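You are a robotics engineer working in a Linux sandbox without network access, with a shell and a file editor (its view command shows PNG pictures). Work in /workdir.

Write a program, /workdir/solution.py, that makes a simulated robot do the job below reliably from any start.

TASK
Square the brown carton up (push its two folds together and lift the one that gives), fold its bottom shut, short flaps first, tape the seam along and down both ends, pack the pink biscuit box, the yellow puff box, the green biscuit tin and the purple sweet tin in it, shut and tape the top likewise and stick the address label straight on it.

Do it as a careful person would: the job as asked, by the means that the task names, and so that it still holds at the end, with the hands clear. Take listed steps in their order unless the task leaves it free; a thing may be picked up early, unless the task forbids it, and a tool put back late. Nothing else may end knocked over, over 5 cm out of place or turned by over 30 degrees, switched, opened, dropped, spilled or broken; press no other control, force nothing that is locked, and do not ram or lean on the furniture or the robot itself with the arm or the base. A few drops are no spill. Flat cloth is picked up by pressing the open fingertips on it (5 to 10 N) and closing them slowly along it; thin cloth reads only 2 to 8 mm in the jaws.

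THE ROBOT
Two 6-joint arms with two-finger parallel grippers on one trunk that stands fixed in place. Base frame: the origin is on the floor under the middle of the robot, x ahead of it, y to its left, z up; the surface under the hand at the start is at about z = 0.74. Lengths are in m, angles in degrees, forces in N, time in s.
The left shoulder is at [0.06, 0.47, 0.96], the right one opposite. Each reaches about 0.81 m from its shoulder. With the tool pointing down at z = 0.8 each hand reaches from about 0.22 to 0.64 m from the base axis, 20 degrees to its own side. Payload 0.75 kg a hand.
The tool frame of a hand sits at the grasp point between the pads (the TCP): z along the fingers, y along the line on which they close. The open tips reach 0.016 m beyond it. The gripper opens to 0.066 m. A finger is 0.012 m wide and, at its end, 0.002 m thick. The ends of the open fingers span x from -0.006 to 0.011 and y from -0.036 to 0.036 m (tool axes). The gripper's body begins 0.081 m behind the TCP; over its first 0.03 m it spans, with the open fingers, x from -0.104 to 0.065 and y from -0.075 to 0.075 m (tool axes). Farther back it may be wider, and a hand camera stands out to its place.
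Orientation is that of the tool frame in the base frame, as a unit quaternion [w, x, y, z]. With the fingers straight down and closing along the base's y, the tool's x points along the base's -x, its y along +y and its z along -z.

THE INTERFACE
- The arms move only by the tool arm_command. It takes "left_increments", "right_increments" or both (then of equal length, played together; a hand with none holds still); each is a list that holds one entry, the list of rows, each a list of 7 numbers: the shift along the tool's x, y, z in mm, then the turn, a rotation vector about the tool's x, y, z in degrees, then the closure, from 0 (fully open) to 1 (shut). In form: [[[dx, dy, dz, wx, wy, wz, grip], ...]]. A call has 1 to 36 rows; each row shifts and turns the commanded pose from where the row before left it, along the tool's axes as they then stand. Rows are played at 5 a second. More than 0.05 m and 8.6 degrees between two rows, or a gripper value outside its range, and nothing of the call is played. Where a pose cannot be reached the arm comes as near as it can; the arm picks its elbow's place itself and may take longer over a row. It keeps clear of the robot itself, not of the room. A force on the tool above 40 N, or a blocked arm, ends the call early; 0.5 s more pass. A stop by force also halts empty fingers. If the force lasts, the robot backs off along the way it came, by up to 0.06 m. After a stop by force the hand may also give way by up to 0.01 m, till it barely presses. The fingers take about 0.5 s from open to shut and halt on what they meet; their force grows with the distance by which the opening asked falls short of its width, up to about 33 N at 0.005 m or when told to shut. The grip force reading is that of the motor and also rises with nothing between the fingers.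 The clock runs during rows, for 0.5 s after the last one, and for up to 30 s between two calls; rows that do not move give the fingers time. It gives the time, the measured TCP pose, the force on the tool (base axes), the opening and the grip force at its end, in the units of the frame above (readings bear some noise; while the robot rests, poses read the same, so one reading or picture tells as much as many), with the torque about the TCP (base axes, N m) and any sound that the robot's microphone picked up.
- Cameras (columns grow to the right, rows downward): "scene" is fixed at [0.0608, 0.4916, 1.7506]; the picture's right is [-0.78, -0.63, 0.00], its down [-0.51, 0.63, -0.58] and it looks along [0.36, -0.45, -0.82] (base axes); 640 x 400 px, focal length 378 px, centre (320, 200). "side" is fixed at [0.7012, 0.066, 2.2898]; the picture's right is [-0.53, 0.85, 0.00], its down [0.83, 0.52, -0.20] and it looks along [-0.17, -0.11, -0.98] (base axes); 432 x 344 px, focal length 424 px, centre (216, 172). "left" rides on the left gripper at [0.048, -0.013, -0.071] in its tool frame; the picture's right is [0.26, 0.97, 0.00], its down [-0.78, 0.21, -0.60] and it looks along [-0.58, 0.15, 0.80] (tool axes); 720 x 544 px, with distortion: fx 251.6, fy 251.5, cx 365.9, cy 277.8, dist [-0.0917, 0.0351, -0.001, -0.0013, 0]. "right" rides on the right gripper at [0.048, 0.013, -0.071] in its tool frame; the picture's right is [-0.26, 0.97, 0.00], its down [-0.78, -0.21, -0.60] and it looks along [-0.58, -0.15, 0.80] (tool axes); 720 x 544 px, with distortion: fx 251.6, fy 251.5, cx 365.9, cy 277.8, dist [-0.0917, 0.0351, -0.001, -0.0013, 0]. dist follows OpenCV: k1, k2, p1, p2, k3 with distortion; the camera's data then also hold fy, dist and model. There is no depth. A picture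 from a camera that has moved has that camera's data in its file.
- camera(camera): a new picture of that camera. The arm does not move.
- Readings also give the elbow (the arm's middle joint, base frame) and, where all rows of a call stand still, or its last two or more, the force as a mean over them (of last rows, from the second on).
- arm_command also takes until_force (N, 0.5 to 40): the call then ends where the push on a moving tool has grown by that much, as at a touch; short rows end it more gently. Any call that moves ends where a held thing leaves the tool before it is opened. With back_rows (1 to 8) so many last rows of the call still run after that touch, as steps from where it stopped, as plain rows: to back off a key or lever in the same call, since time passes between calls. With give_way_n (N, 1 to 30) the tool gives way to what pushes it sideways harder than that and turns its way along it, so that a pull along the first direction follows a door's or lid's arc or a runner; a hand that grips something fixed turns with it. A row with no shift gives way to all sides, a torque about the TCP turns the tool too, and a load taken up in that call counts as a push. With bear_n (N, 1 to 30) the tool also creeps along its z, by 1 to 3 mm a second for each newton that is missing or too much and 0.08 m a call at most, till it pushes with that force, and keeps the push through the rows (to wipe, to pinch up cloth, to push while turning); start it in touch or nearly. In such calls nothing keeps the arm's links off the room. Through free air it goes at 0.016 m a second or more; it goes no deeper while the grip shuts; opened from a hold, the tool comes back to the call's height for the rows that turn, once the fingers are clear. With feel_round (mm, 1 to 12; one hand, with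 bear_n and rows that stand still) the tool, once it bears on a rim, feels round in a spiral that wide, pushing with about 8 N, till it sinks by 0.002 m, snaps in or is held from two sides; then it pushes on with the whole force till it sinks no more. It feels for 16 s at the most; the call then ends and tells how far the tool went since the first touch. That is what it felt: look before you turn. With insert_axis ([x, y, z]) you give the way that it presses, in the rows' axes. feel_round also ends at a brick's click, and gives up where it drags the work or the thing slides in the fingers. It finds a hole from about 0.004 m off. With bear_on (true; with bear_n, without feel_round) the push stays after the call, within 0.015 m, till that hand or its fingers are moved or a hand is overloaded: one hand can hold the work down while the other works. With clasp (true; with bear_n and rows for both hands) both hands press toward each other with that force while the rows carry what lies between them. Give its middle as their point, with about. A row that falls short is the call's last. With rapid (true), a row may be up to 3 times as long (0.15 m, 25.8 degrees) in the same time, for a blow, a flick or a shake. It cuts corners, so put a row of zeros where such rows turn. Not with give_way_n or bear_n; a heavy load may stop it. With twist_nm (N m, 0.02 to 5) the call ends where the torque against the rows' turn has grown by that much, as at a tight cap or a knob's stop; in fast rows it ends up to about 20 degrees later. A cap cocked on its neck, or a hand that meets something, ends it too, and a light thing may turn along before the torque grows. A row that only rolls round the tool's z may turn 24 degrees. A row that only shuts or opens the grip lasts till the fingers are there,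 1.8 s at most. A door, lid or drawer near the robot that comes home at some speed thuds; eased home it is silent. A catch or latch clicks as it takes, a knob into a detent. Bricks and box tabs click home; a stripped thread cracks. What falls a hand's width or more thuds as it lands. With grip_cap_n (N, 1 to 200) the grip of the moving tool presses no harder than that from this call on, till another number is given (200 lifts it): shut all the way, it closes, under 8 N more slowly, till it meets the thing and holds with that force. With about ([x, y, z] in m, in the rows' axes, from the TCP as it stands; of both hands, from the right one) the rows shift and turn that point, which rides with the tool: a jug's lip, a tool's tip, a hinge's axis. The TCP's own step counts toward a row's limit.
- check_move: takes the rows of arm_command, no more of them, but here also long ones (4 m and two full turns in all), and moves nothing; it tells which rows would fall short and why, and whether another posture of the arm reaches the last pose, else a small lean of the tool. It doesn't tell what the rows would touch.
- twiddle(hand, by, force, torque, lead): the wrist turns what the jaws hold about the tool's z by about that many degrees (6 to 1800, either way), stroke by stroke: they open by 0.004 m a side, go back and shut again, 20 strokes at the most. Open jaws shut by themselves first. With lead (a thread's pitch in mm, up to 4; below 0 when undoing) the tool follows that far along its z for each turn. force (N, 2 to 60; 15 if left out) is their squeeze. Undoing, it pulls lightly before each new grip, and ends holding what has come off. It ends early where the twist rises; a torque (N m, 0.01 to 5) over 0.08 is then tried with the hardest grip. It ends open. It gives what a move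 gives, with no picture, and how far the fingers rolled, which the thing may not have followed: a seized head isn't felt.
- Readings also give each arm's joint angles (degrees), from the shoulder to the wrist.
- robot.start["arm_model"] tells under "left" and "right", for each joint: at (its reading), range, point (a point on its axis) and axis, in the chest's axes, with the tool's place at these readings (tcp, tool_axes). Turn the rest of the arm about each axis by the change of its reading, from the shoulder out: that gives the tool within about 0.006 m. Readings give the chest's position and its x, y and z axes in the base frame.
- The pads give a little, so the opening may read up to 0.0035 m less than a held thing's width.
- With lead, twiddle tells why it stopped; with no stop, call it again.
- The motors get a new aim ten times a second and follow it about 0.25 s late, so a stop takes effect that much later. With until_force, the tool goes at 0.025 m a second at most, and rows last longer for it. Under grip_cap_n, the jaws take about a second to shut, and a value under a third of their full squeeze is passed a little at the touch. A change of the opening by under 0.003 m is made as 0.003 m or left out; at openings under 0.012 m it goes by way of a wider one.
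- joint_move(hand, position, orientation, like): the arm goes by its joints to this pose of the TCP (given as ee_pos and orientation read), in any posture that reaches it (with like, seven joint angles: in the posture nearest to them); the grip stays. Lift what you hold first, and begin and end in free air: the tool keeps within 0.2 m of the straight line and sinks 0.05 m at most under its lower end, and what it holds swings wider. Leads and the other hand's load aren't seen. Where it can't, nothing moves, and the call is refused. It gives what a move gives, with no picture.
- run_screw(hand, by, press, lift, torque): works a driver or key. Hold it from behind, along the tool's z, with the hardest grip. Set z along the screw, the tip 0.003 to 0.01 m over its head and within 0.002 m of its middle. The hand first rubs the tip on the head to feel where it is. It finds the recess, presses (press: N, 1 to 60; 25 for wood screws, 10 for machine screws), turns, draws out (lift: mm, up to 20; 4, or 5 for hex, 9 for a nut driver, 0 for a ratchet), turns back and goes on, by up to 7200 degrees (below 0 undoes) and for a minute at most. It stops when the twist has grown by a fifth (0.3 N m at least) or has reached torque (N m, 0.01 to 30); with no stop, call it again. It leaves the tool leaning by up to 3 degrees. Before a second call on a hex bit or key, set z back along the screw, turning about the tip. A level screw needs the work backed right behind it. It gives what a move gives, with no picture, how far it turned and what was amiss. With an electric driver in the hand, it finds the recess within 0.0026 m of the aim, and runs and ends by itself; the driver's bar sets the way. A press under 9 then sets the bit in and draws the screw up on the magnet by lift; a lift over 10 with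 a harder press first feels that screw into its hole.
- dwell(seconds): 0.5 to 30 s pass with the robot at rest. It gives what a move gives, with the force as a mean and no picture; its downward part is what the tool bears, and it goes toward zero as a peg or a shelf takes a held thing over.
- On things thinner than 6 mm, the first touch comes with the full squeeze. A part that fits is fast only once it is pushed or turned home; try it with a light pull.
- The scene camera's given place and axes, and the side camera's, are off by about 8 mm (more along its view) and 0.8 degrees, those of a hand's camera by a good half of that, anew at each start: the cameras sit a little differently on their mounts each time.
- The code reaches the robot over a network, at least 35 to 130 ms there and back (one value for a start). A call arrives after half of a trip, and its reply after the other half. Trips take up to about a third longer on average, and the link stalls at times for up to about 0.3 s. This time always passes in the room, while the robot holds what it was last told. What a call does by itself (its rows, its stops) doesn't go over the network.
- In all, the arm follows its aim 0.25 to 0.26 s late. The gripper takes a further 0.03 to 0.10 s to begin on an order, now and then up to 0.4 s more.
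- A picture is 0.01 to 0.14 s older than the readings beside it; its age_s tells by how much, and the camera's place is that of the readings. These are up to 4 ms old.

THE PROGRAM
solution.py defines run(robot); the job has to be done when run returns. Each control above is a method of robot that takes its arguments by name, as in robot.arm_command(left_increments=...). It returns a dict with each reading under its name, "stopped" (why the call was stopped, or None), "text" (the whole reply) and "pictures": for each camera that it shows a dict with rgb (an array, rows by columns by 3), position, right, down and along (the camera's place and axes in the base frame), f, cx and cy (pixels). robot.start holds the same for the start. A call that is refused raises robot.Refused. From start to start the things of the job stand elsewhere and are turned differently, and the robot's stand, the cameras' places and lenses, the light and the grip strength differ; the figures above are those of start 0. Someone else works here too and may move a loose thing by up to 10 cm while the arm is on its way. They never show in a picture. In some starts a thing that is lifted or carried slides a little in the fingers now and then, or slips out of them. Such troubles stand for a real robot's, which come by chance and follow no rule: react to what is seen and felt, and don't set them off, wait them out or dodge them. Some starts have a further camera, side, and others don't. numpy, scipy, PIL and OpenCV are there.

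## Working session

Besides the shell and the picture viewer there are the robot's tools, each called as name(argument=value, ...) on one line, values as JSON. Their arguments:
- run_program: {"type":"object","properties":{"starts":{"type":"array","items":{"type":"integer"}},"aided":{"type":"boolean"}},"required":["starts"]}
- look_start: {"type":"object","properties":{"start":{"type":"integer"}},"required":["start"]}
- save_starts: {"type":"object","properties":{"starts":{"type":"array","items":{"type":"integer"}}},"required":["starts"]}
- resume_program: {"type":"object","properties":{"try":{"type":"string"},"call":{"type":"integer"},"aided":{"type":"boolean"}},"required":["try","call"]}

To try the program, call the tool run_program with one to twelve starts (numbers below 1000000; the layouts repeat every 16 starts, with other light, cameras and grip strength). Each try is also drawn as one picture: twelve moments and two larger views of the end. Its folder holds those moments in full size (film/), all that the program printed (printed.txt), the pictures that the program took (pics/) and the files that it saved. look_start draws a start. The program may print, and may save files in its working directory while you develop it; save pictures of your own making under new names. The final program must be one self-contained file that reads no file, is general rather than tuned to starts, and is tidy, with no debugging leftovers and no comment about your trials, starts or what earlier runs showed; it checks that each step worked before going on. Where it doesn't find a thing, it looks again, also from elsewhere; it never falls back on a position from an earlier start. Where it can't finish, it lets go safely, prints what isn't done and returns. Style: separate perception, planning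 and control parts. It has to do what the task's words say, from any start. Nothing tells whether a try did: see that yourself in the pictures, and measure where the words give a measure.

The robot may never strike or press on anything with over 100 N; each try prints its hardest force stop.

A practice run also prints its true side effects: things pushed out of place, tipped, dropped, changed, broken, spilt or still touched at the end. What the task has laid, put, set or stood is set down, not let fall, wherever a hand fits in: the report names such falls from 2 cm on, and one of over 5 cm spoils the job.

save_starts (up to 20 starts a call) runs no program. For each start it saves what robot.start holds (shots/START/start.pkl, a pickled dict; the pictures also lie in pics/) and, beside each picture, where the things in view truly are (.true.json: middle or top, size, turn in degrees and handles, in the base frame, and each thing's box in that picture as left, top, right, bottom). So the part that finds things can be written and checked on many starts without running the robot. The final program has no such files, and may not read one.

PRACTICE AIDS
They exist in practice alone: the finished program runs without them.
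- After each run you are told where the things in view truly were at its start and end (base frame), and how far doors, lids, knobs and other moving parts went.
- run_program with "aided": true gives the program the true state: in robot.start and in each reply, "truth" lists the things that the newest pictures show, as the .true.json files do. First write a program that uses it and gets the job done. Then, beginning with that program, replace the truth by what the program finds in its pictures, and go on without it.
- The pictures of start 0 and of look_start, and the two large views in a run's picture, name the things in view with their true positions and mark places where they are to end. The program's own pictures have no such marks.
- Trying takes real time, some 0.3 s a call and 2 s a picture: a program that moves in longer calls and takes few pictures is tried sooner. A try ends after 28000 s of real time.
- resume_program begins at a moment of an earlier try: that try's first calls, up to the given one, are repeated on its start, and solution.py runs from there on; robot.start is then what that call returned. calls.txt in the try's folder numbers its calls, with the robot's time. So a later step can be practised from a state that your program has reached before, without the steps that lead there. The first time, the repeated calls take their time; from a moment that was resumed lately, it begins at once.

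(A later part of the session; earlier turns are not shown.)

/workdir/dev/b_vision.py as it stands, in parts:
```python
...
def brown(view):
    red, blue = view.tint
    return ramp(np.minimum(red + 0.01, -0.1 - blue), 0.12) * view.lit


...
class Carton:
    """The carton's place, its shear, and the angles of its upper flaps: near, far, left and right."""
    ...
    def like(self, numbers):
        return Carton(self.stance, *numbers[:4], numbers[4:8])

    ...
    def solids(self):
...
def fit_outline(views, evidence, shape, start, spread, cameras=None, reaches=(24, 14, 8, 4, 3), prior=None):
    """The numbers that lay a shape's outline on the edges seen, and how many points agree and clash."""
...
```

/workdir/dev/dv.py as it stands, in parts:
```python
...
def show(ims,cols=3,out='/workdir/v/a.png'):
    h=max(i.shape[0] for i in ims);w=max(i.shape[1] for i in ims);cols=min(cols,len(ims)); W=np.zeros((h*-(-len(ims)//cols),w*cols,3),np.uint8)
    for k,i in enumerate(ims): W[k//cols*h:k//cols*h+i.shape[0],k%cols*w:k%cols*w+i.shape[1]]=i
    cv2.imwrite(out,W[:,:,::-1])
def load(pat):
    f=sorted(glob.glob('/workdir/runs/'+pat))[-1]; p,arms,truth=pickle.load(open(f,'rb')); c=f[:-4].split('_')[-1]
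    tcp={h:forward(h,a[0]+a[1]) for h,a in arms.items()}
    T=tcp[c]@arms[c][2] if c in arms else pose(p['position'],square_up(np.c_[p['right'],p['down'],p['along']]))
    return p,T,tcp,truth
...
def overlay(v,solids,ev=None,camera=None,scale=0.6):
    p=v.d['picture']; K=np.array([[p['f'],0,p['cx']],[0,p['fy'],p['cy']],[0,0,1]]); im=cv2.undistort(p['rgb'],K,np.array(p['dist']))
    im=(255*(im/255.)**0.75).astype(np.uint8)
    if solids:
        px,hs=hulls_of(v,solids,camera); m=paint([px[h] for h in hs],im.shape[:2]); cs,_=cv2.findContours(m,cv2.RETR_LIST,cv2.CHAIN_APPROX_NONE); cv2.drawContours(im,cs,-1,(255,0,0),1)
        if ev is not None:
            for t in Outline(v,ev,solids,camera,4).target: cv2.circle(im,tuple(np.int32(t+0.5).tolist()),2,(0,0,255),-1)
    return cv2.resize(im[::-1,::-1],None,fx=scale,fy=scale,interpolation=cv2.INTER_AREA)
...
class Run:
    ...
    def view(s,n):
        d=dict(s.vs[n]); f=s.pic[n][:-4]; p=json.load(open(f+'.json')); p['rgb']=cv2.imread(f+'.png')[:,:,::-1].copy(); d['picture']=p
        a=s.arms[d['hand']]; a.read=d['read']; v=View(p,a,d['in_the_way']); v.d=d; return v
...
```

run_program(starts=[117,121,15,122,123,124,125,126], aided=true)

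```text
start 117: the program ran to its end; ended at 902 s after 612 calls; force stops 0; side effects: none; picture: runs/108_start117/film.png
truly, at the start (base frame, m): brown carton middle [0.361, 0.01, 0.742], turned -92.0 degrees; pink biscuit box middle [0.347, 0.359, 0.766], turned -81.0 degrees; brown carton inside top [0.319, 0.011, 0.818], turned -92.0 degrees; yellow puff box middle [0.442, 0.374, 0.766], turned -81.0 degrees; green biscuit tin middle [0.364, 0.252, 0.766], turned -81.0 degrees; purple sweet tin middle [0.459, 0.267, 0.766], turned -81.0 degrees; address label middle [0.57, -0.331, 0.815], turned -89.0 degrees; brown carton back wall middle [0.355, -0.14, 0.751], turned to 178.0 degrees (shut 90.0, open 0.0); brown carton left wall middle [0.362, 0.045, 0.748], turned to 2.0 degrees (shut 90.0, open 0.0); brown carton back bottom flap middle [0.269, -0.137, 0.751], turned to 0.0 degrees (shut 90.0, open 0.0); brown carton front bottom flap middle [0.274, 0.013, 0.742], turned to 0.0 degrees (shut 90.0, open 0.0); brown carton back top flap middle [0.441, -0.143, 0.751], turned to 0.0 degrees (shut 90.0, open 0.0); brown carton right wall middle [0.354, -0.175, 0.744], turned to 2.0 degrees (shut 90.0, open 0.0); brown carton left bottom flap middle [0.28, 0.048, 0.748], turned to 0.0 degrees (shut 90.0, open 0.0); brown carton front top flap middle [0.447, 0.007, 0.742], turned to 0.0 degrees (shut 90.0, open 0.0); brown carton left top flap middle [0.444, 0.042, 0.748], turned to 0.0 degrees (shut 90.0, open 0.0)
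truly, at the end (base frame, m): brown carton middle [0.449, 0.021, 0.79], turned -39.0 degrees; pink biscuit box middle [0.427, -0.014, 0.765], turned -39.0 degrees; brown carton inside top [0.4, -0.038, 0.748], turned -39.0 degrees; yellow puff box middle [0.382, -0.067, 0.765], turned -39.0 degrees; green biscuit tin middle [0.429, -0.017, 0.802], turned -34.0 degrees; purple sweet tin middle [0.388, -0.066, 0.802], turned -30.0 degrees; address label middle [0.387, -0.056, 0.84], turned 48.0 degrees; blue tape gun middle [0.364, -0.369, 0.769], turned 10.0 degrees; order board middle [0.402, 0.322, 0.744], turned -81.0 degrees; label feeder middle [0.596, -0.331, 0.777], turned -89.0 degrees; brown carton right top flap middle [0.459, -0.088, 0.83], turned to 95.7 degrees (shut 90.0, open 0.0); brown carton back top flap middle [0.381, -0.072, 0.838], turned to 90.4 degrees (shut 90.0, open 0.0); brown carton back wall middle [0.357, -0.101, 0.79], turned to 92.5 degrees (shut 90.0, open 0.0); brown carton right wall middle [0.489, -0.111, 0.79], turned to 87.5 degrees (shut 90.0, open 0.0); brown carton front top flap middle [0.425, -0.008, 0.838], turned to 90.4 degrees (shut 90.0, open 0.0); brown carton back bottom flap middle [0.381, -0.072, 0.742], turned to 90.0 degrees (shut 90.0, open 0.0)
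truly, parts that move: brown carton back wall turns from 90 (shut) to 0 (open) degrees: 178 at the start, 45 to 178 on the way, 92.5 at the end; brown carton left wall turns from 90 (shut) to 0 (open) degrees: 2 at the start, 2 to 135 on the way, 87.5 at the end; brown carton back bottom flap turns from 90 (shut) to 0 (open) degrees: 0 at the start, -0.7 to 90.5 on the way, 90 at the end; brown carton front bottom flap turns from 90 (shut) to 0 (open) degrees: 0 at the start, -1.1 to 90.5 on the way, 90 at the end; brown carton back top flap turns from 90 (shut) to 0 (open) degrees: 0 at the start, -68.8 to 90.5 on the way, 90.4 at the end; brown carton right wall turns from 90 (shut) to 0 (open) degrees: 2 at the start, 2 to 135 on the way, 87.5 at the end; brown carton left bottom flap turns from 90 (shut) to 0 (open) degrees: 0 at the start, -0.3 to 168.6 on the way, 89.7 at the end; brown carton front top flap turns from 90 (shut) to 0 (open) degrees: 0 at the start, -67.1 to 90.4 on the way, 90.4 at the end
Trouble in trying to square the carton up: the folds are not between the fingers
The carton is packed, taped and labelled.

start 121: the program ran to its end; ended at 856 s after 572 calls; force stops 0; side effects: none; picture: runs/108_start121/film.png
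truly, at the start (base frame, m): brown carton middle [0.401, 0.11, 0.742], turned -117.0 degrees; pink biscuit box middle [0.434, 0.437, 0.766], turned 173.0 degrees; brown carton inside top [0.363, 0.129, 0.818], turned -117.0 degrees; yellow puff box middle [0.423, 0.342, 0.766], turned 173.0 degrees; green biscuit tin middle [0.327, 0.449, 0.766], turned 173.0 degrees; purple sweet tin middle [0.316, 0.354, 0.766], turned 173.0 degrees; address label middle [0.565, -0.326, 0.815], turned -85.0 degrees; brown carton back wall middle [0.333, -0.024, 0.751], turned to 178.0 degrees (shut 90.0, open 0.0); brown carton back top flap middle [0.41, -0.063, 0.751], turned to 0.0 degrees (shut 90.0, open 0.0); brown carton back bottom flap middle [0.256, 0.015, 0.751], turned to 0.0 degrees (shut 90.0, open 0.0); brown carton left wall middle [0.417, 0.141, 0.748], turned to 2.0 degrees (shut 90.0, open 0.0); brown carton front top flap middle [0.478, 0.071, 0.742], turned to 0.0 degrees (shut 90.0, open 0.0); brown carton front bottom flap middle [0.324, 0.149, 0.742], turned to 0.0 degrees (shut 90.0, open 0.0); brown carton left top flap middle [0.49, 0.104, 0.748], turned to 0.0 degrees (shut 90.0, open 0.0); brown carton left bottom flap middle [0.343, 0.178, 0.748], turned to 0.0 degrees (shut 90.0, open 0.0); order board middle [0.384, 0.394, 0.744], turned 173.0 degrees
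truly, at the end (base frame, m): brown carton middle [0.389, 0.006, 0.79], turned -52.0 degrees; pink biscuit box middle [0.361, -0.022, 0.765], turned 127.0 degrees; brown carton inside top [0.328, -0.041, 0.748], turned -52.0 degrees; yellow puff box middle [0.303, -0.063, 0.765], turned 129.0 degrees; green biscuit tin middle [0.361, -0.023, 0.802], turned -149.0 degrees; purple sweet tin middle [0.31, -0.063, 0.802], turned -148.0 degrees; address label middle [0.377, -0.054, 0.84], turned 44.0 degrees; blue tape gun middle [0.366, -0.376, 0.769], turned 8.0 degrees; order board middle [0.384, 0.394, 0.744], turned 173.0 degrees; brown carton right top flap middle [0.375, -0.103, 0.83], turned to 96.1 degrees (shut 90.0, open 0.0); label feeder middle [0.591, -0.323, 0.777], turned -85.0 degrees; brown carton right wall middle [0.399, -0.132, 0.79], turned to 87.5 degrees (shut 90.0, open 0.0); brown carton back top flap middle [0.302, -0.07, 0.838], turned to 90.4 degrees (shut 90.0, open 0.0); brown carton back wall middle [0.272, -0.094, 0.79], turned to 92.5 degrees (shut 90.0, open 0.0); brown carton right bottom flap middle [0.375, -0.103, 0.745], turned to 89.7 degrees (shut 90.0, open 0.0); brown carton front top flap middle [0.359, -0.017, 0.838], turned to 90.4 degrees (shut 90.0, open 0.0)
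truly, parts that move: brown carton back wall turns from 90 (shut) to 0 (open) degrees: 178 at the start, 45 to 178 on the way, 92.5 at the end; brown carton back top flap turns from 90 (shut) to 0 (open) degrees: 0 at the start, -73.6 to 90.5 on the way, 90.4 at the end; brown carton back bottom flap turns from 90 (shut) to 0 (open) degrees: 0 at the start, -1.6 to 90.5 on the way, 90 at the end; brown carton left wall turns from 90 (shut) to 0 (open) degrees: 2 at the start, 2 to 135 on the way, 87.5 at the end; brown carton front top flap turns from 90 (shut) to 0 (open) degrees: 0 at the start, -69 to 90.5 on the way, 90.4 at the end; brown carton front bottom flap turns from 90 (shut) to 0 (open) degrees: 0 at the start, -1.7 to 90.5 on the way, 90 at the end; brown carton left top flap turns from 90 (shut) to 0 (open) degrees: 0 at the start, 0 to 164.3 on the way, 95.4 at the end; brown carton left bottom flap turns from 90 (shut) to 0 (open) degrees: 0 at the start, -0.1 to 165.1 on the way, 89.7 at the end
The carton is packed, taped and labelled.

start 15: the program ran to its end; ended at 855 s after 573 calls; force stops 0; side effects: none; picture: runs/108_start15/film.png
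truly, at the start (base frame, m): brown carton middle [0.478, 0.012, 0.742], turned -100.0 degrees; pink biscuit box middle [0.376, 0.378, 0.766], turned -80.0 degrees; brown carton inside top [0.437, 0.019, 0.818], turned -100.0 degrees; yellow puff box middle [0.471, 0.394, 0.766], turned -80.0 degrees; green biscuit tin middle [0.394, 0.271, 0.766], turned -80.0 degrees; purple sweet tin middle [0.489, 0.288, 0.766], turned -80.0 degrees; address label middle [0.667, -0.483, 0.815], turned -92.0 degrees; brown carton back bottom flap middle [0.367, -0.12, 0.751], turned to 0.0 degrees (shut 90.0, open 0.0); brown carton front bottom flap middle [0.393, 0.027, 0.742], turned to 0.0 degrees (shut 90.0, open 0.0); brown carton left bottom flap middle [0.403, 0.061, 0.748], turned to 0.0 degrees (shut 90.0, open 0.0); brown carton back wall middle [0.452, -0.136, 0.751], turned to 178.0 degrees (shut 90.0, open 0.0); brown carton left wall middle [0.484, 0.047, 0.748], turned to 2.0 degrees (shut 90.0, open 0.0); order board middle [0.431, 0.341, 0.744], turned -80.0 degrees; brown carton back top flap middle [0.537, -0.151, 0.751], turned to 0.0 degrees (shut 90.0, open 0.0); brown carton front top flap middle [0.563, -0.003, 0.742], turned to 0.0 degrees (shut 90.0, open 0.0); brown carton left top flap middle [0.566, 0.032, 0.748], turned to 0.0 degrees (shut 90.0, open 0.0)
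truly, at the end (base frame, m): brown carton middle [0.447, 0.017, 0.79], turned -39.0 degrees; pink biscuit box middle [0.425, -0.014, 0.765], turned -41.0 degrees; yellow puff box middle [0.38, -0.069, 0.765], turned -37.0 degrees; green biscuit tin middle [0.427, -0.02, 0.802], turned -30.0 degrees; purple sweet tin middle [0.387, -0.068, 0.802], turned -29.0 degrees; address label middle [0.381, -0.069, 0.84], turned 51.0 degrees; order board middle [0.431, 0.341, 0.744], turned -80.0 degrees; blue tape gun middle [0.464, -0.474, 0.769], turned 12.0 degrees; brown carton right top flap middle [0.457, -0.092, 0.828], turned to 99.3 degrees (shut 90.0, open 0.0); brown carton back top flap middle [0.379, -0.076, 0.838], turned to 90.5 degrees (shut 90.0, open 0.0); brown carton back wall middle [0.355, -0.106, 0.79], turned to 92.5 degrees (shut 90.0, open 0.0); brown carton right wall middle [0.487, -0.115, 0.79], turned to 87.5 degrees (shut 90.0, open 0.0); brown carton front top flap middle [0.423, -0.012, 0.838], turned to 90.4 degrees (shut 90.0, open 0.0); brown carton back bottom flap middle [0.379, -0.076, 0.742], turned to 90.0 degrees (shut 90.0, open 0.0); brown carton left top flap middle [0.344, 0.004, 0.83], turned to 96.6 degrees (shut 90.0, open 0.0); brown carton left wall middle [0.314, 0.026, 0.79], turned to 87.5 degrees (shut 90.0, open 0.0)
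truly, parts that move: brown carton back bottom flap turns from 90 (shut) to 0 (open) degrees: 0 at the start, -0.5 to 90.8 on the way, 90 at the end; brown carton front bottom flap turns from 90 (shut) to 0 (open) degrees: 0 at the start, -0.7 to 90.8 on the way, 90 at the end; brown carton left bottom flap turns from 90 (shut) to 0 (open) degrees: 0 at the start, 0 to 166.2 on the way, 89.7 at the end; brown carton back wall turns from 90 (shut) to 0 (open) degrees: 178 at the start, 45 to 178 on the way, 92.5 at the end; brown carton left wall turns from 90 (shut) to 0 (open) degrees: 2 at the start, 2 to 135 on the way, 87.5 at the end; brown carton back top flap turns from 90 (shut) to 0 (open) degrees: 0 at the start, -71.8 to 90.6 on the way, 90.5 at the end; brown carton front top flap turns from 90 (shut) to 0 (open) degrees: 0 at the start, -67.6 to 90.5 on the way, 90.4 at the end; brown carton left top flap turns from 90 (shut) to 0 (open) degrees: 0 at the start, 0 to 165.9 on the way, 96.6 at the end
The carton is packed, taped and labelled.

start 122: the program ran to its end; ended at 843 s after 558 calls; force stops 0; side effects: none; picture: runs/108_start122/film.png
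truly, at the start (base frame, m): brown carton middle [0.45, 0.045, 0.742], turned -90.0 degrees; pink biscuit box middle [0.356, 0.342, 0.766], turned -11.0 degrees; brown carton inside top [0.407, 0.045, 0.818], turned -90.0 degrees; yellow puff box middle [0.374, 0.436, 0.766], turned -11.0 degrees; green biscuit tin middle [0.462, 0.322, 0.766], turned -11.0 degrees; purple sweet tin middle [0.48, 0.416, 0.766], turned -11.0 degrees; address label middle [0.654, -0.345, 0.815], turned -90.0 degrees; brown carton back bottom flap middle [0.363, -0.105, 0.751], turned to 0.0 degrees (shut 90.0, open 0.0); brown carton front bottom flap middle [0.363, 0.045, 0.742], turned to 0.0 degrees (shut 90.0, open 0.0); order board middle [0.409, 0.381, 0.744], turned -11.0 degrees; brown carton left bottom flap middle [0.367, 0.08, 0.748], turned to 0.0 degrees (shut 90.0, open 0.0); brown carton back wall middle [0.449, -0.105, 0.751], turned to 178.0 degrees (shut 90.0, open 0.0); brown carton right bottom flap middle [0.367, -0.14, 0.744], turned to -0.0 degrees (shut 90.0, open 0.0); brown carton left wall middle [0.45, 0.08, 0.748], turned to 2.0 degrees (shut 90.0, open 0.0); brown carton right wall middle [0.449, -0.14, 0.744], turned to 2.0 degrees (shut 90.0, open 0.0); brown carton back top flap middle [0.536, -0.105, 0.751], turned to 0.0 degrees (shut 90.0, open 0.0)
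truly, at the end (base frame, m): brown carton middle [0.447, 0.015, 0.79], turned -37.0 degrees; pink biscuit box middle [0.429, -0.019, 0.765], turned -37.0 degrees; yellow puff box middle [0.383, -0.073, 0.765], turned -37.0 degrees; green biscuit tin middle [0.428, -0.028, 0.802], turned 42.0 degrees; address label middle [0.388, -0.063, 0.84], turned 51.0 degrees; blue tape gun middle [0.45, -0.369, 0.769], turned 9.0 degrees; order board middle [0.409, 0.381, 0.744], turned -11.0 degrees; brown carton right top flap middle [0.461, -0.094, 0.829], turned to 97.4 degrees (shut 90.0, open 0.0); brown carton back top flap middle [0.382, -0.08, 0.838], turned to 90.5 degrees (shut 90.0, open 0.0); brown carton back wall middle [0.359, -0.111, 0.79], turned to 92.5 degrees (shut 90.0, open 0.0); brown carton right wall middle [0.492, -0.116, 0.79], turned to 87.5 degrees (shut 90.0, open 0.0); label feeder middle [0.68, -0.345, 0.777], turned -90.0 degrees; brown carton front top flap middle [0.424, -0.015, 0.838], turned to 90.5 degrees (shut 90.0, open 0.0); brown carton back bottom flap middle [0.382, -0.08, 0.742], turned to 90.0 degrees (shut 90.0, open 0.0); brown carton left top flap middle [0.345, -0.002, 0.829], turned to 98.0 degrees (shut 90.0, open 0.0); brown carton left wall middle [0.314, 0.02, 0.79], turned to 87.5 degrees (shut 90.0, open 0.0)
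truly, parts that move: brown carton back bottom flap turns from 90 (shut) to 0 (open) degrees: 0 at the start, -0.5 to 90.5 on the way, 90 at the end; brown carton front bottom flap turns from 90 (shut) to 0 (open) degrees: 0 at the start, -0.8 to 90.5 on the way, 90 at the end; brown carton left bottom flap turns from 90 (shut) to 0 (open) degrees: 0 at the start, -0.1 to 165 on the way, 89.7 at the end; brown carton back wall turns from 90 (shut) to 0 (open) degrees: 178 at the start, 45 to 178 on the way, 92.5 at the end; brown carton right bottom flap turns from 90 (shut) to 0 (open) degrees: -0 at the start, -1.1 to 161.4 on the way, 89.7 at the end; brown carton left wall turns from 90 (shut) to 0 (open) degrees: 2 at the start, 2 to 135 on the way, 87.5 at the end; brown carton right wall turns from 90 (shut) to 0 (open) degrees: 2 at the start, 2 to 135 on the way, 87.5 at the end; brown carton back top flap turns from 90 (shut) to 0 (open) degrees: 0 at the start, -72.5 to 90.5 on the way, 90.5 at the end
The carton is packed, taped and labelled.

start 123: the program ran to its end; ended at 936 s after 599 calls; force stops 0; side effects: none; picture: runs/108_start123/film.png
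truly, at the start (base frame, m): brown carton middle [0.397, -0.093, 0.742], turned -82.0 degrees; pink biscuit box middle [0.44, 0.286, 0.766], turned 80.0 degrees; brown carton inside top [0.355, -0.098, 0.818], turned -82.0 degrees; yellow puff box middle [0.346, 0.304, 0.766], turned 80.0 degrees; green biscuit tin middle [0.46, 0.392, 0.766], turned 80.0 degrees; purple sweet tin middle [0.365, 0.41, 0.766], turned 80.0 degrees; address label middle [0.575, -0.398, 0.815], turned -90.0 degrees; brown carton left bottom flap middle [0.31, -0.069, 0.748], turned to 0.0 degrees (shut 90.0, open 0.0); brown carton left wall middle [0.392, -0.058, 0.748], turned to 2.0 degrees (shut 90.0, open 0.0); brown carton front bottom flap middle [0.311, -0.104, 0.742], turned to 0.0 degrees (shut 90.0, open 0.0); brown carton left top flap middle [0.474, -0.047, 0.748], turned to 0.0 degrees (shut 90.0, open 0.0); order board middle [0.401, 0.339, 0.744], turned 80.0 degrees; brown carton front top flap middle [0.482, -0.081, 0.742], turned to 0.0 degrees (shut 90.0, open 0.0); brown carton back bottom flap middle [0.332, -0.253, 0.751], turned to 0.0 degrees (shut 90.0, open 0.0); brown carton back wall middle [0.417, -0.241, 0.751], turned to 178.0 degrees (shut 90.0, open 0.0); brown carton back top flap middle [0.503, -0.229, 0.751], turned to 0.0 degrees (shut 90.0, open 0.0)
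truly, at the end (base frame, m): brown carton middle [0.433, 0.018, 0.79], turned -37.0 degrees; pink biscuit box middle [0.413, -0.017, 0.765], turned 144.0 degrees; brown carton inside top [0.388, -0.043, 0.748], turned -37.0 degrees; yellow puff box middle [0.37, -0.075, 0.765], turned 143.0 degrees; green biscuit tin middle [0.415, -0.024, 0.802], turned 134.0 degrees; purple sweet tin middle [0.38, -0.074, 0.802], turned 134.0 degrees; address label middle [0.388, -0.067, 0.84], turned 52.0 degrees; order board middle [0.401, 0.339, 0.744], turned 80.0 degrees; blue tape gun middle [0.363, -0.468, 0.769], turned 10.0 degrees; label feeder middle [0.601, -0.398, 0.777], turned -90.0 degrees; brown carton right top flap middle [0.449, -0.09, 0.828], turned to 98.6 degrees (shut 90.0, open 0.0); brown carton back top flap middle [0.37, -0.078, 0.838], turned to 90.5 degrees (shut 90.0, open 0.0); brown carton back wall middle [0.347, -0.109, 0.79], turned to 92.5 degrees (shut 90.0, open 0.0); brown carton right wall middle [0.48, -0.112, 0.79], turned to 87.5 degrees (shut 90.0, open 0.0); brown carton front top flap middle [0.411, -0.012, 0.838], turned to 90.5 degrees (shut 90.0, open 0.0); brown carton back bottom flap middle [0.37, -0.078, 0.742], turned to 90.0 degrees (shut 90.0, open 0.0)
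truly, parts that move: brown carton left bottom flap turns from 90 (shut) to 0 (open) degrees: 0 at the start, -0.6 to 167.2 on the way, 89.7 at the end; brown carton left wall turns from 90 (shut) to 0 (open) degrees: 2 at the start, 2 to 135 on the way, 87.5 at the end; brown carton front bottom flap turns from 90 (shut) to 0 (open) degrees: 0 at the start, -1.4 to 90.5 on the way, 90 at the end; brown carton left top flap turns from 90 (shut) to 0 (open) degrees: 0 at the start, 0 to 167.7 on the way, 97.7 at the end; brown carton front top flap turns from 90 (shut) to 0 (open) degrees: 0 at the start, -69.1 to 90.5 on the way, 90.5 at the end; brown carton back bottom flap turns from 90 (shut) to 0 (open) degrees: 0 at the start, -1.5 to 90.5 on the way, 90 at the end; brown carton back wall turns from 90 (shut) to 0 (open) degrees: 178 at the start, 45 to 178 on the way, 92.5 at the end; brown carton back top flap turns from 90 (shut) to 0 (open) degrees: 0 at the start, -66.4 to 90.6 on the way, 90.5 at the end
Trouble in trying to fold the short flaps of the top: a short flap stands open
The carton is packed, taped and labelled.

start 124: the program ran to its end; ended at 791 s after 509 calls; force stops 0; side effects: none; picture: runs/108_start124/film.png
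truly, at the start (base frame, m): brown carton middle [0.423, -0.004, 0.742], turned -90.0 degrees; pink biscuit box middle [0.319, 0.374, 0.766], turned -38.0 degrees; brown carton inside top [0.381, -0.004, 0.818], turned -90.0 degrees; yellow puff box middle [0.378, 0.449, 0.766], turned -38.0 degrees; green biscuit tin middle [0.403, 0.307, 0.766], turned -38.0 degrees; purple sweet tin middle [0.463, 0.382, 0.766], turned -38.0 degrees; address label middle [0.619, -0.403, 0.815], turned -93.0 degrees; brown carton front bottom flap middle [0.336, -0.004, 0.742], turned to 0.0 degrees (shut 90.0, open 0.0); brown carton left bottom flap middle [0.34, 0.031, 0.748], turned to 0.0 degrees (shut 90.0, open 0.0); order board middle [0.384, 0.383, 0.744], turned -38.0 degrees; brown carton back bottom flap middle [0.336, -0.154, 0.751], turned to 0.0 degrees (shut 90.0, open 0.0); brown carton left wall middle [0.423, 0.031, 0.748], turned to 2.0 degrees (shut 90.0, open 0.0); brown carton right bottom flap middle [0.34, -0.189, 0.744], turned to -0.0 degrees (shut 90.0, open 0.0); brown carton back wall middle [0.422, -0.154, 0.751], turned to 178.0 degrees (shut 90.0, open 0.0); brown carton right wall middle [0.422, -0.189, 0.744], turned to 2.0 degrees (shut 90.0, open 0.0); brown carton left top flap middle [0.505, 0.031, 0.748], turned to 0.0 degrees (shut 90.0, open 0.0)
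truly, at the end (base frame, m): brown carton middle [0.455, 0.019, 0.79], turned -41.0 degrees; pink biscuit box middle [0.428, -0.013, 0.765], turned -40.0 degrees; brown carton inside top [0.405, -0.039, 0.748], turned -41.0 degrees; yellow puff box middle [0.384, -0.066, 0.765], turned -40.0 degrees; green biscuit tin middle [0.431, -0.019, 0.802], turned 11.0 degrees; purple sweet tin middle [0.391, -0.066, 0.802], turned 11.0 degrees; address label middle [0.619, -0.403, 0.815], turned -93.0 degrees; blue tape gun middle [0.416, -0.421, 0.769], turned 10.0 degrees; order board middle [0.384, 0.383, 0.744], turned -38.0 degrees; brown carton back top flap middle [0.345, -0.118, 0.869], turned to -34.6 degrees (shut 90.0, open 0.0); brown carton right top flap middle [0.462, -0.091, 0.828], turned to 99.7 degrees (shut 90.0, open 0.0); brown carton back wall middle [0.36, -0.102, 0.79], turned to 92.6 degrees (shut 90.0, open 0.0); brown carton right wall middle [0.492, -0.114, 0.79], turned to 87.4 degrees (shut 90.0, open 0.0); label feeder middle [0.645, -0.405, 0.777], turned -93.0 degrees; brown carton front top flap middle [0.468, 0.035, 0.87], turned to -33.4 degrees (shut 90.0, open 0.0); brown carton right bottom flap middle [0.462, -0.09, 0.746], turned to 89.9 degrees (shut 90.0, open 0.0)
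truly, parts that move: brown carton front bottom flap turns from 90 (shut) to 0 (open) degrees: 0 at the start, -1.1 to 90.5 on the way, 90.2 at the end; brown carton left bottom flap turns from 90 (shut) to 0 (open) degrees: 0 at the start, -0.2 to 163.8 on the way, 89.9 at the end; brown carton back bottom flap turns from 90 (shut) to 0 (open) degrees: 0 at the start, -1.2 to 90.5 on the way, 90.2 at the end; brown carton left wall turns from 90 (shut) to 0 (open) degrees: 2 at the start, 2 to 135 on the way, 87.4 at the end; brown carton right bottom flap turns from 90 (shut) to 0 (open) degrees: -0 at the start, -0.6 to 163.8 on the way, 89.9 at the end; brown carton back wall turns from 90 (shut) to 0 (open) degrees: 178 at the start, 45 to 178 on the way, 92.6 at the end; brown carton right wall turns from 90 (shut) to 0 (open) degrees: 2 at the start, 2 to 135 on the way, 87.4 at the end; brown carton left top flap turns from 90 (shut) to 0 (open) degrees: 0 at the start, 0 to 165.5 on the way, 99.6 at the end
Trouble in trying to fold the short flaps of the top: a short flap stands open
Trouble in trying to fold the short flaps of the top: a short flap stands open
Trouble in trying to fold the short flaps of the top: a short flap stands open
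Not done: fold the short flaps of the top; fold the long flaps of the top; tape the top; stick the label on; take the hands away

start 125: the program ran to its end; ended at 906 s after 615 calls; force stops 0; side effects: none; picture: runs/108_start125/film.png
truly, at the start (base frame, m): brown carton middle [0.436, -0.028, 0.742], turned -121.0 degrees; pink biscuit box middle [0.422, 0.458, 0.766], turned -158.0 degrees; brown carton inside top [0.4, -0.007, 0.818], turned -121.0 degrees; yellow puff box middle [0.458, 0.369, 0.766], turned -158.0 degrees; green biscuit tin middle [0.322, 0.417, 0.766], turned -158.0 degrees; purple sweet tin middle [0.358, 0.328, 0.766], turned -158.0 degrees; address label middle [0.619, -0.408, 0.815], turned -88.0 degrees; brown carton front bottom flap middle [0.362, 0.016, 0.742], turned to 0.0 degrees (shut 90.0, open 0.0); brown carton left bottom flap middle [0.383, 0.044, 0.748], turned to 0.0 degrees (shut 90.0, open 0.0); brown carton back bottom flap middle [0.286, -0.113, 0.751], turned to 0.0 degrees (shut 90.0, open 0.0); brown carton left wall middle [0.454, 0.002, 0.748], turned to 2.0 degrees (shut 90.0, open 0.0); brown carton back wall middle [0.36, -0.157, 0.751], turned to 178.0 degrees (shut 90.0, open 0.0); order board middle [0.398, 0.397, 0.744], turned -158.0 degrees; brown carton front top flap middle [0.511, -0.072, 0.742], turned to 0.0 degrees (shut 90.0, open 0.0); brown carton left top flap middle [0.525, -0.04, 0.748], turned to 0.0 degrees (shut 90.0, open 0.0); brown carton back top flap middle [0.435, -0.201, 0.751], turned to 0.0 degrees (shut 90.0, open 0.0)
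truly, at the end (base frame, m): brown carton middle [0.458, 0.002, 0.79], turned -41.0 degrees; pink biscuit box middle [0.433, -0.03, 0.765], turned -42.0 degrees; brown carton inside top [0.408, -0.055, 0.748], turned -41.0 degrees; yellow puff box middle [0.389, -0.084, 0.765], turned -43.0 degrees; green biscuit tin middle [0.437, -0.036, 0.802], turned -110.0 degrees; purple sweet tin middle [0.394, -0.083, 0.802], turned -110.0 degrees; address label middle [0.619, -0.408, 0.815], turned -88.0 degrees; order board middle [0.398, 0.397, 0.744], turned -158.0 degrees; blue tape gun middle [0.51, -0.322, 0.769], turned -87.0 degrees; brown carton right top flap middle [0.464, -0.107, 0.831], turned to 94.5 degrees (shut 90.0, open 0.0); brown carton back top flap middle [0.387, -0.089, 0.838], turned to 90.4 degrees (shut 90.0, open 0.0); brown carton back wall middle [0.362, -0.117, 0.79], turned to 92.5 degrees (shut 90.0, open 0.0); brown carton right wall middle [0.494, -0.132, 0.79], turned to 87.5 degrees (shut 90.0, open 0.0); label feeder middle [0.645, -0.407, 0.777], turned -88.0 degrees; brown carton front top flap middle [0.433, -0.027, 0.838], turned to 90.5 degrees (shut 90.0, open 0.0); brown carton back bottom flap middle [0.387, -0.089, 0.742], turned to 90.0 degrees (shut 90.0, open 0.0)
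truly, parts that move: brown carton front bottom flap turns from 90 (shut) to 0 (open) degrees: 0 at the start, -1.6 to 90.5 on the way, 90 at the end; brown carton left bottom flap turns from 90 (shut) to 0 (open) degrees: 0 at the start, -0.9 to 167.1 on the way, 89.7 at the end; brown carton back bottom flap turns from 90 (shut) to 0 (open) degrees: 0 at the start, -1.7 to 90.5 on the way, 90 at the end; brown carton left wall turns from 90 (shut) to 0 (open) degrees: 2 at the start, 2 to 135 on the way, 87.5 at the end; brown carton back wall turns from 90 (shut) to 0 (open) degrees: 178 at the start, 45 to 178 on the way, 92.5 at the end; brown carton front top flap turns from 90 (shut) to 0 (open) degrees: 0 at the start, -66.3 to 90.5 on the way, 90.5 at the end; brown carton left top flap turns from 90 (shut) to 0 (open) degrees: 0 at the start, 0 to 166 on the way, 95.9 at the end; brown carton back top flap turns from 90 (shut) to 0 (open) degrees: 0 at the start, -70.9 to 90.4 on the way, 90.4 at the end
Trouble in trying to pack the pink biscuit box: stopped in row 6 (left hand): the held thing left the tool; the commanded pose is now the measured one
Trouble in trying to tape the top: stopped in row 10 (right hand): the held thing left the tool; the commanded pose is now the measured one
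Trouble in trying to tape the top: the right hand cannot work from [ 0.452 -0.287  0.894]
Trouble in trying to tape the top: the right hand cannot work from [ 0.454 -0.285  0.894]
Not done: tape the top; stick the label on; take the hands away

start 126: the program ran to its end; ended at 868 s after 571 calls; force stops 0; side effects: none; picture: runs/108_start126/film.png
truly, at the start (base frame, m): brown carton middle [0.433, 0.021, 0.742], turned -81.0 degrees; pink biscuit box middle [0.411, 0.398, 0.766], turned -103.0 degrees; brown carton inside top [0.391, 0.014, 0.818], turned -81.0 degrees; yellow puff box middle [0.505, 0.377, 0.766], turned -103.0 degrees; green biscuit tin middle [0.387, 0.293, 0.766], turned -103.0 degrees; purple sweet tin middle [0.481, 0.272, 0.766], turned -103.0 degrees; address label middle [0.669, -0.38, 0.815], turned -92.0 degrees; order board middle [0.448, 0.344, 0.744], turned -103.0 degrees; brown carton left bottom flap middle [0.346, 0.042, 0.748], turned to 0.0 degrees (shut 90.0, open 0.0); brown carton front bottom flap middle [0.348, 0.007, 0.742], turned to 0.0 degrees (shut 90.0, open 0.0); brown carton back bottom flap middle [0.372, -0.141, 0.751], turned to 0.0 degrees (shut 90.0, open 0.0); brown carton left wall middle [0.427, 0.055, 0.748], turned to 2.0 degrees (shut 90.0, open 0.0); brown carton back wall middle [0.457, -0.127, 0.751], turned to 178.0 degrees (shut 90.0, open 0.0); brown carton left top flap middle [0.508, 0.069, 0.748], turned to 0.0 degrees (shut 90.0, open 0.0); brown carton front top flap middle [0.518, 0.035, 0.742], turned to 0.0 degrees (shut 90.0, open 0.0); brown carton back top flap middle [0.542, -0.113, 0.751], turned to 0.0 degrees (shut 90.0, open 0.0)
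truly, at the end (base frame, m): brown carton middle [0.45, 0.024, 0.79], turned -39.0 degrees; pink biscuit box middle [0.428, -0.01, 0.765], turned -39.0 degrees; brown carton inside top [0.401, -0.036, 0.748], turned -39.0 degrees; yellow puff box middle [0.383, -0.064, 0.765], turned -39.0 degrees; green biscuit tin middle [0.428, -0.016, 0.802], turned -53.0 degrees; purple sweet tin middle [0.39, -0.062, 0.802], turned -53.0 degrees; address label middle [0.389, -0.056, 0.84], turned 47.0 degrees; blue tape gun middle [0.472, -0.368, 0.769], turned 9.0 degrees; order board middle [0.448, 0.344, 0.744], turned -103.0 degrees; brown carton right top flap middle [0.46, -0.086, 0.829], turned to 97.1 degrees (shut 90.0, open 0.0); brown carton back top flap middle [0.381, -0.069, 0.838], turned to 90.4 degrees (shut 90.0, open 0.0); brown carton back wall middle [0.357, -0.099, 0.79], turned to 92.5 degrees (shut 90.0, open 0.0); brown carton right wall middle [0.49, -0.109, 0.79], turned to 87.5 degrees (shut 90.0, open 0.0); label feeder middle [0.695, -0.381, 0.777], turned -92.0 degrees; brown carton left top flap middle [0.347, 0.01, 0.83], turned to 96.7 degrees (shut 90.0, open 0.0); brown carton front top flap middle [0.425, -0.006, 0.838], turned to 90.4 degrees (shut 90.0, open 0.0)
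truly, parts that move: brown carton left bottom flap turns from 90 (shut) to 0 (open) degrees: 0 at the start, 0 to 163.8 on the way, 89.7 at the end; brown carton front bottom flap turns from 90 (shut) to 0 (open) degrees: 0 at the start, -1.5 to 90.5 on the way, 90 at the end; brown carton back bottom flap turns from 90 (shut) to 0 (open) degrees: 0 at the start, -1.4 to 90.5 on the way, 90 at the end; brown carton left wall turns from 90 (shut) to 0 (open) degrees: 2 at the start, 2 to 135 on the way, 87.5 at the end; brown carton back wall turns from 90 (shut) to 0 (open) degrees: 178 at the start, 45 to 178 on the way, 92.5 at the end; brown carton left top flap turns from 90 (shut) to 0 (open) degrees: 0 at the start, 0 to 165.1 on the way, 96.7 at the end; brown carton front top flap turns from 90 (shut) to 0 (open) degrees: 0 at the start, -69.6 to 90.5 on the way, 90.4 at the end; brown carton back top flap turns from 90 (shut) to 0 (open) degrees: 0 at the start, -70.6 to 90.5 on the way, 90.4 at the end
The carton is packed, taped and labelled.
```

```bash
cd /workdir/dev; ./sm
```

```text
108_start15/ == 18 take the hands away | end 573 855.0  pops 1 drags 1 raises 1 snaps 2
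108_start117/ == 18 take the hands away | end 612 902.1  pops 2 drags 2 raises 1 snaps 2
 TROUBLE 137 the folds are not between the fingers [('pop_open', 1434)]
108_start121/ == 18 take the hands away | end 572 855.9  pops 1 drags 1 raises 1 snaps 4
108_start122/ == 18 take the hands away | end 558 843.1  pops 1 drags 0 raises 1 snaps 2
108_start123/ == 18 take the hands away | end 599 936.0  pops 1 drags 1 raises 1 snaps 2
 TROUBLE 436 a short flap stands open [('fold_short_flaps', 1520)]
108_start124/ == 14 fold the short flaps of  | end 509 790.5  pops 1 drags 1 raises 1 snaps 1
 TROUBLE 441 a short flap stands open [('fold_short_flaps', 1520)]
 TROUBLE 470 a short flap stands open [('fold_short_flaps', 1520)]
 TROUBLE 500 a short flap stands open [('fold_short_flaps', 1520)]
108_start125/ == 16 tape the top | end 615 906.3  pops 1 drags 1 raises 1 snaps 2
 TROUBLE 377 stopped in row 6 (left hand): the held thing left the tool
 TROUBLE 561 stopped in row 10 (right hand): the held thing left the tool
 TROUBLE 584 the right hand cannot work from [ 0.452 -0.287 0.894] [('take_gun', 1559), ('approach', 1211), ('travel', 1200), ('posture_for', 694)]
 TROUBLE 606 the right hand cannot work from [ 0.454 -0.285 0.894] [('take_gun', 1559), ('approach', 1211), ('travel', 1200), ('posture_for', 694)]
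108_start126/ == 18 take the hands away | end 571 867.5  pops 1 drags 1 raises 1 snaps 2
```

```bash
cd /workdir/dev; W=260 ./lg 108_start124 | grep -A7 '== 14' | grep -v '^ [0-9]' | head -40; cat > q4.py <<'E'
exec(open('dv.py').read())
def mv(p,a,b):
    d=glob.glob('/workdir/runs/'+p+'/')[0]; rec,_=pickle.load(open(d+'rec.pkl','rb')); print(p)
    for n,t,w,r,H in rec:
        if a<=n<=b: print(n,w[0][:6],'!'*bool(r[0]),*[f"| {h[0]} {(x['pose'][:3,3]*1000).round().astype(int)} e{((x['pose']-x['goal'])[:3,3]*1000).round().astype(int)} w{x['width']*1000:.1f}" for h,x in H.items()])
if __name__=='__main__': mv(sys.argv[1],int(sys.argv[2]),int(sys.argv[3]))
E
python3 q4.py 108_start124 424 438
```

```text
== 14 fold the short flaps of the top
 > fold_short_flaps call 418 t=654
 carton [422, 423] ('upright', [0.377, -0.022], [2, -3, -35, -32, 0, 3]) (233, 11, 100) 0.1s | mid [ 0.38 -0.018 0.79 ] yaw 2.0 tilt 90 bbf~90 btf=-35 fbf~90 ftf=-34 lbf=90 lw=87 rbf=90 
 ! 429 671.7 stopped in row 5 (left hand): the held thing left the tool
 ! 431 674.3 stopped in row 4 (left hand): the held thing left the tool
 carton [440, 441] ('upright', [0.408, -0.039], [48, -2, -35, -34, 26, 96]) (290, 20, 100) 0.5s | mid [ 0.41 -0.037 0.79 ] yaw 48.0 tilt 90 bbf=90 btf=-35 fbf~90 ftf=-33 lbf=90 ltf=96 lw=87 rbf~90 rtf=96 
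 TROUBLE 441 a short flap stands open [('fold_short_flaps', 1520), ('require', 1263)]
--
== 14 fold the short flaps of the top
 > fold_short_flaps call 450 t=702
 carton [453, 454] ('upright', [0.408, -0.039], [48, -2, -35, -34, 27, 98]) (298, 17, 100) 0.1s | mid [ 0.41 -0.037 0.79 ] yaw 48.0 tilt 90 bbf=90 btf=-35 fbf~90 ftf=-33 lbf=90 ltf=96 lw=87 rbf~90 rtf=96 
 ! 460 720.1 stopped in row 6 (left hand): the held thing left the tool
 carton [469, 470] ('upright', [0.406, -0.043], [50, -2, -35, -34, 24, 96]) (294, 14, 100) 0.5s | mid [ 0.408 -0.04 0.79 ] yaw 49.0 tilt 90 bbf=90 btf=-35 fbf~90 ftf=-33 lbf=90 ltf=98 lw=87 rbf~90 rtf=99 
 TROUBLE 470 a short flap stands open [('fold_short_flaps', 1520), ('require', 1263)]
--
== 14 fold the short flaps of the top
 > fold_short_flaps call 479 t=747
 carton [482, 483] ('upright', [0.406, -0.043], [50, -2, -35, -34, 26, 98]) (294, 19, 100) 0.1s | mid [ 0.408 -0.04 0.79 ] yaw 49.0 tilt 90 bbf=90 btf=-35 fbf~90 ftf=-33 lbf=90 ltf=98 lw=87 rbf~90 rtf=99 
 ! 489 762.9 stopped in row 6 (left hand): the held thing left the tool
 ! 490 764.0 stopped in row 1 (left hand): the held thing left the tool
 carton [499, 500] ('upright', [0.405, -0.044], [50, -2, -34, -33, 24, 97]) (292, 18, 100) 0.4s | mid [ 0.408 -0.041 0.79 ] yaw 49.0 tilt 90 bbf=90 btf=-35 fbf~90 ftf=-33 lbf=90 ltf=100 lw=87 rbf~90 rtf=100 
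 TROUBLE 500 a short flap stands open [('fold_short_flaps', 1520), ('require', 1263)]
108_start124
424 fold_s  | l [391 160 960] e[ 0  2 -1] w65.5 | r [ 404 -202  959] e[ 0 -2 -3] w65.5
425 fold_s  | l [393 144 909] e[1 1 3] w65.5 | r [ 405 -186  906] e[ 2 -1 -1] w65.5
426 fold_s  | l [395  98 891] e[2 2 1] w65.0 | r [ 400 -138  889] e[-2  0 -1] w65.0
427 fold_s  | l [396  80 865] e[2 3 2] w65.3 | r [ 400 -120  862] e[-1 -1 -1] w65.3
428 fold_s  | l [396  82 826] e[ 3 -1  4] w65.5 | r [ 402 -123  822] e[1 2 1] w65.8
429 fold_s ! | l [399  87 823] e[0 0 0] w14.2 | r [ 403 -128  820] e[0 0 0] w15.1
430 fold_s  | l [399  87 823] e[6 4 1] w11.3 | r [ 403 -128  820] e[ 2 -3 -1] w12.5
431 fold_s ! | l [381  85 823] e[0 0 0] w11.3 | r [ 429 -125  820] e[0 0 0] w12.2
432 fold_s  | l [338  49 823] e[6 6 2] w11.6 | r [497 -95 820] e[ 4 -7 -1] w12.2
433 fold_s  | l [333  46 821] e[2 3 0] w66.1 | r [495 -90 819] e[ 1 -2 -2] w65.8
434 fold_s  | l [324  50 956] e[ 0  1 -6] w66.1 | r [501 -94 955] e[ 0  0 -7] w65.5
437 see_ca  | l [ 324   71 1007] e[ 0 -2 -1] w66.1
438 see_ca  | r [ 328 -149 1006] e[ 3  0 -2] w65.5
```

```bash
cd /workdir/dev; rm -f ../v/a.png; cat > q7.py <<'E'
exec(open('dv.py').read())
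R=Run('108_start124'); ims=[]
vs=[R.view(n) for n in (440,441)]; _,gs,sp,c=R.vs[441]['carton']; evs=[brown(v) for v in vs]
for st,num in gs:
    g=Carton(st,*num[:4],num[4:]); print(fit_outline(vs,evs,lambda x:g.like(x).solids(),num,np.r_[0.03,0.03,10,sp]))
c=Carton(c[0],*c[1][:4],c[1][4:])
for v,ev in zip(vs,evs): ims+=[overlay(v,c.solids(),ev,scale=0.7)]
show(ims,2)
E
python3 q7.py
```

```text
(array([  0.408,  -0.039,  48.051,  -1.488, -34.984, -33.293,  93.072,  96.088]), 280, 21)
(array([  0.408,  -0.039,  48.072,  -1.444, -34.979, -33.751,  10.   ,  96.335]), 246, 45)
(array([  0.408,  -0.039,  48.064,  -1.425, -34.919, -33.733,  92.92 ,  10.157]), 212, 64)
```

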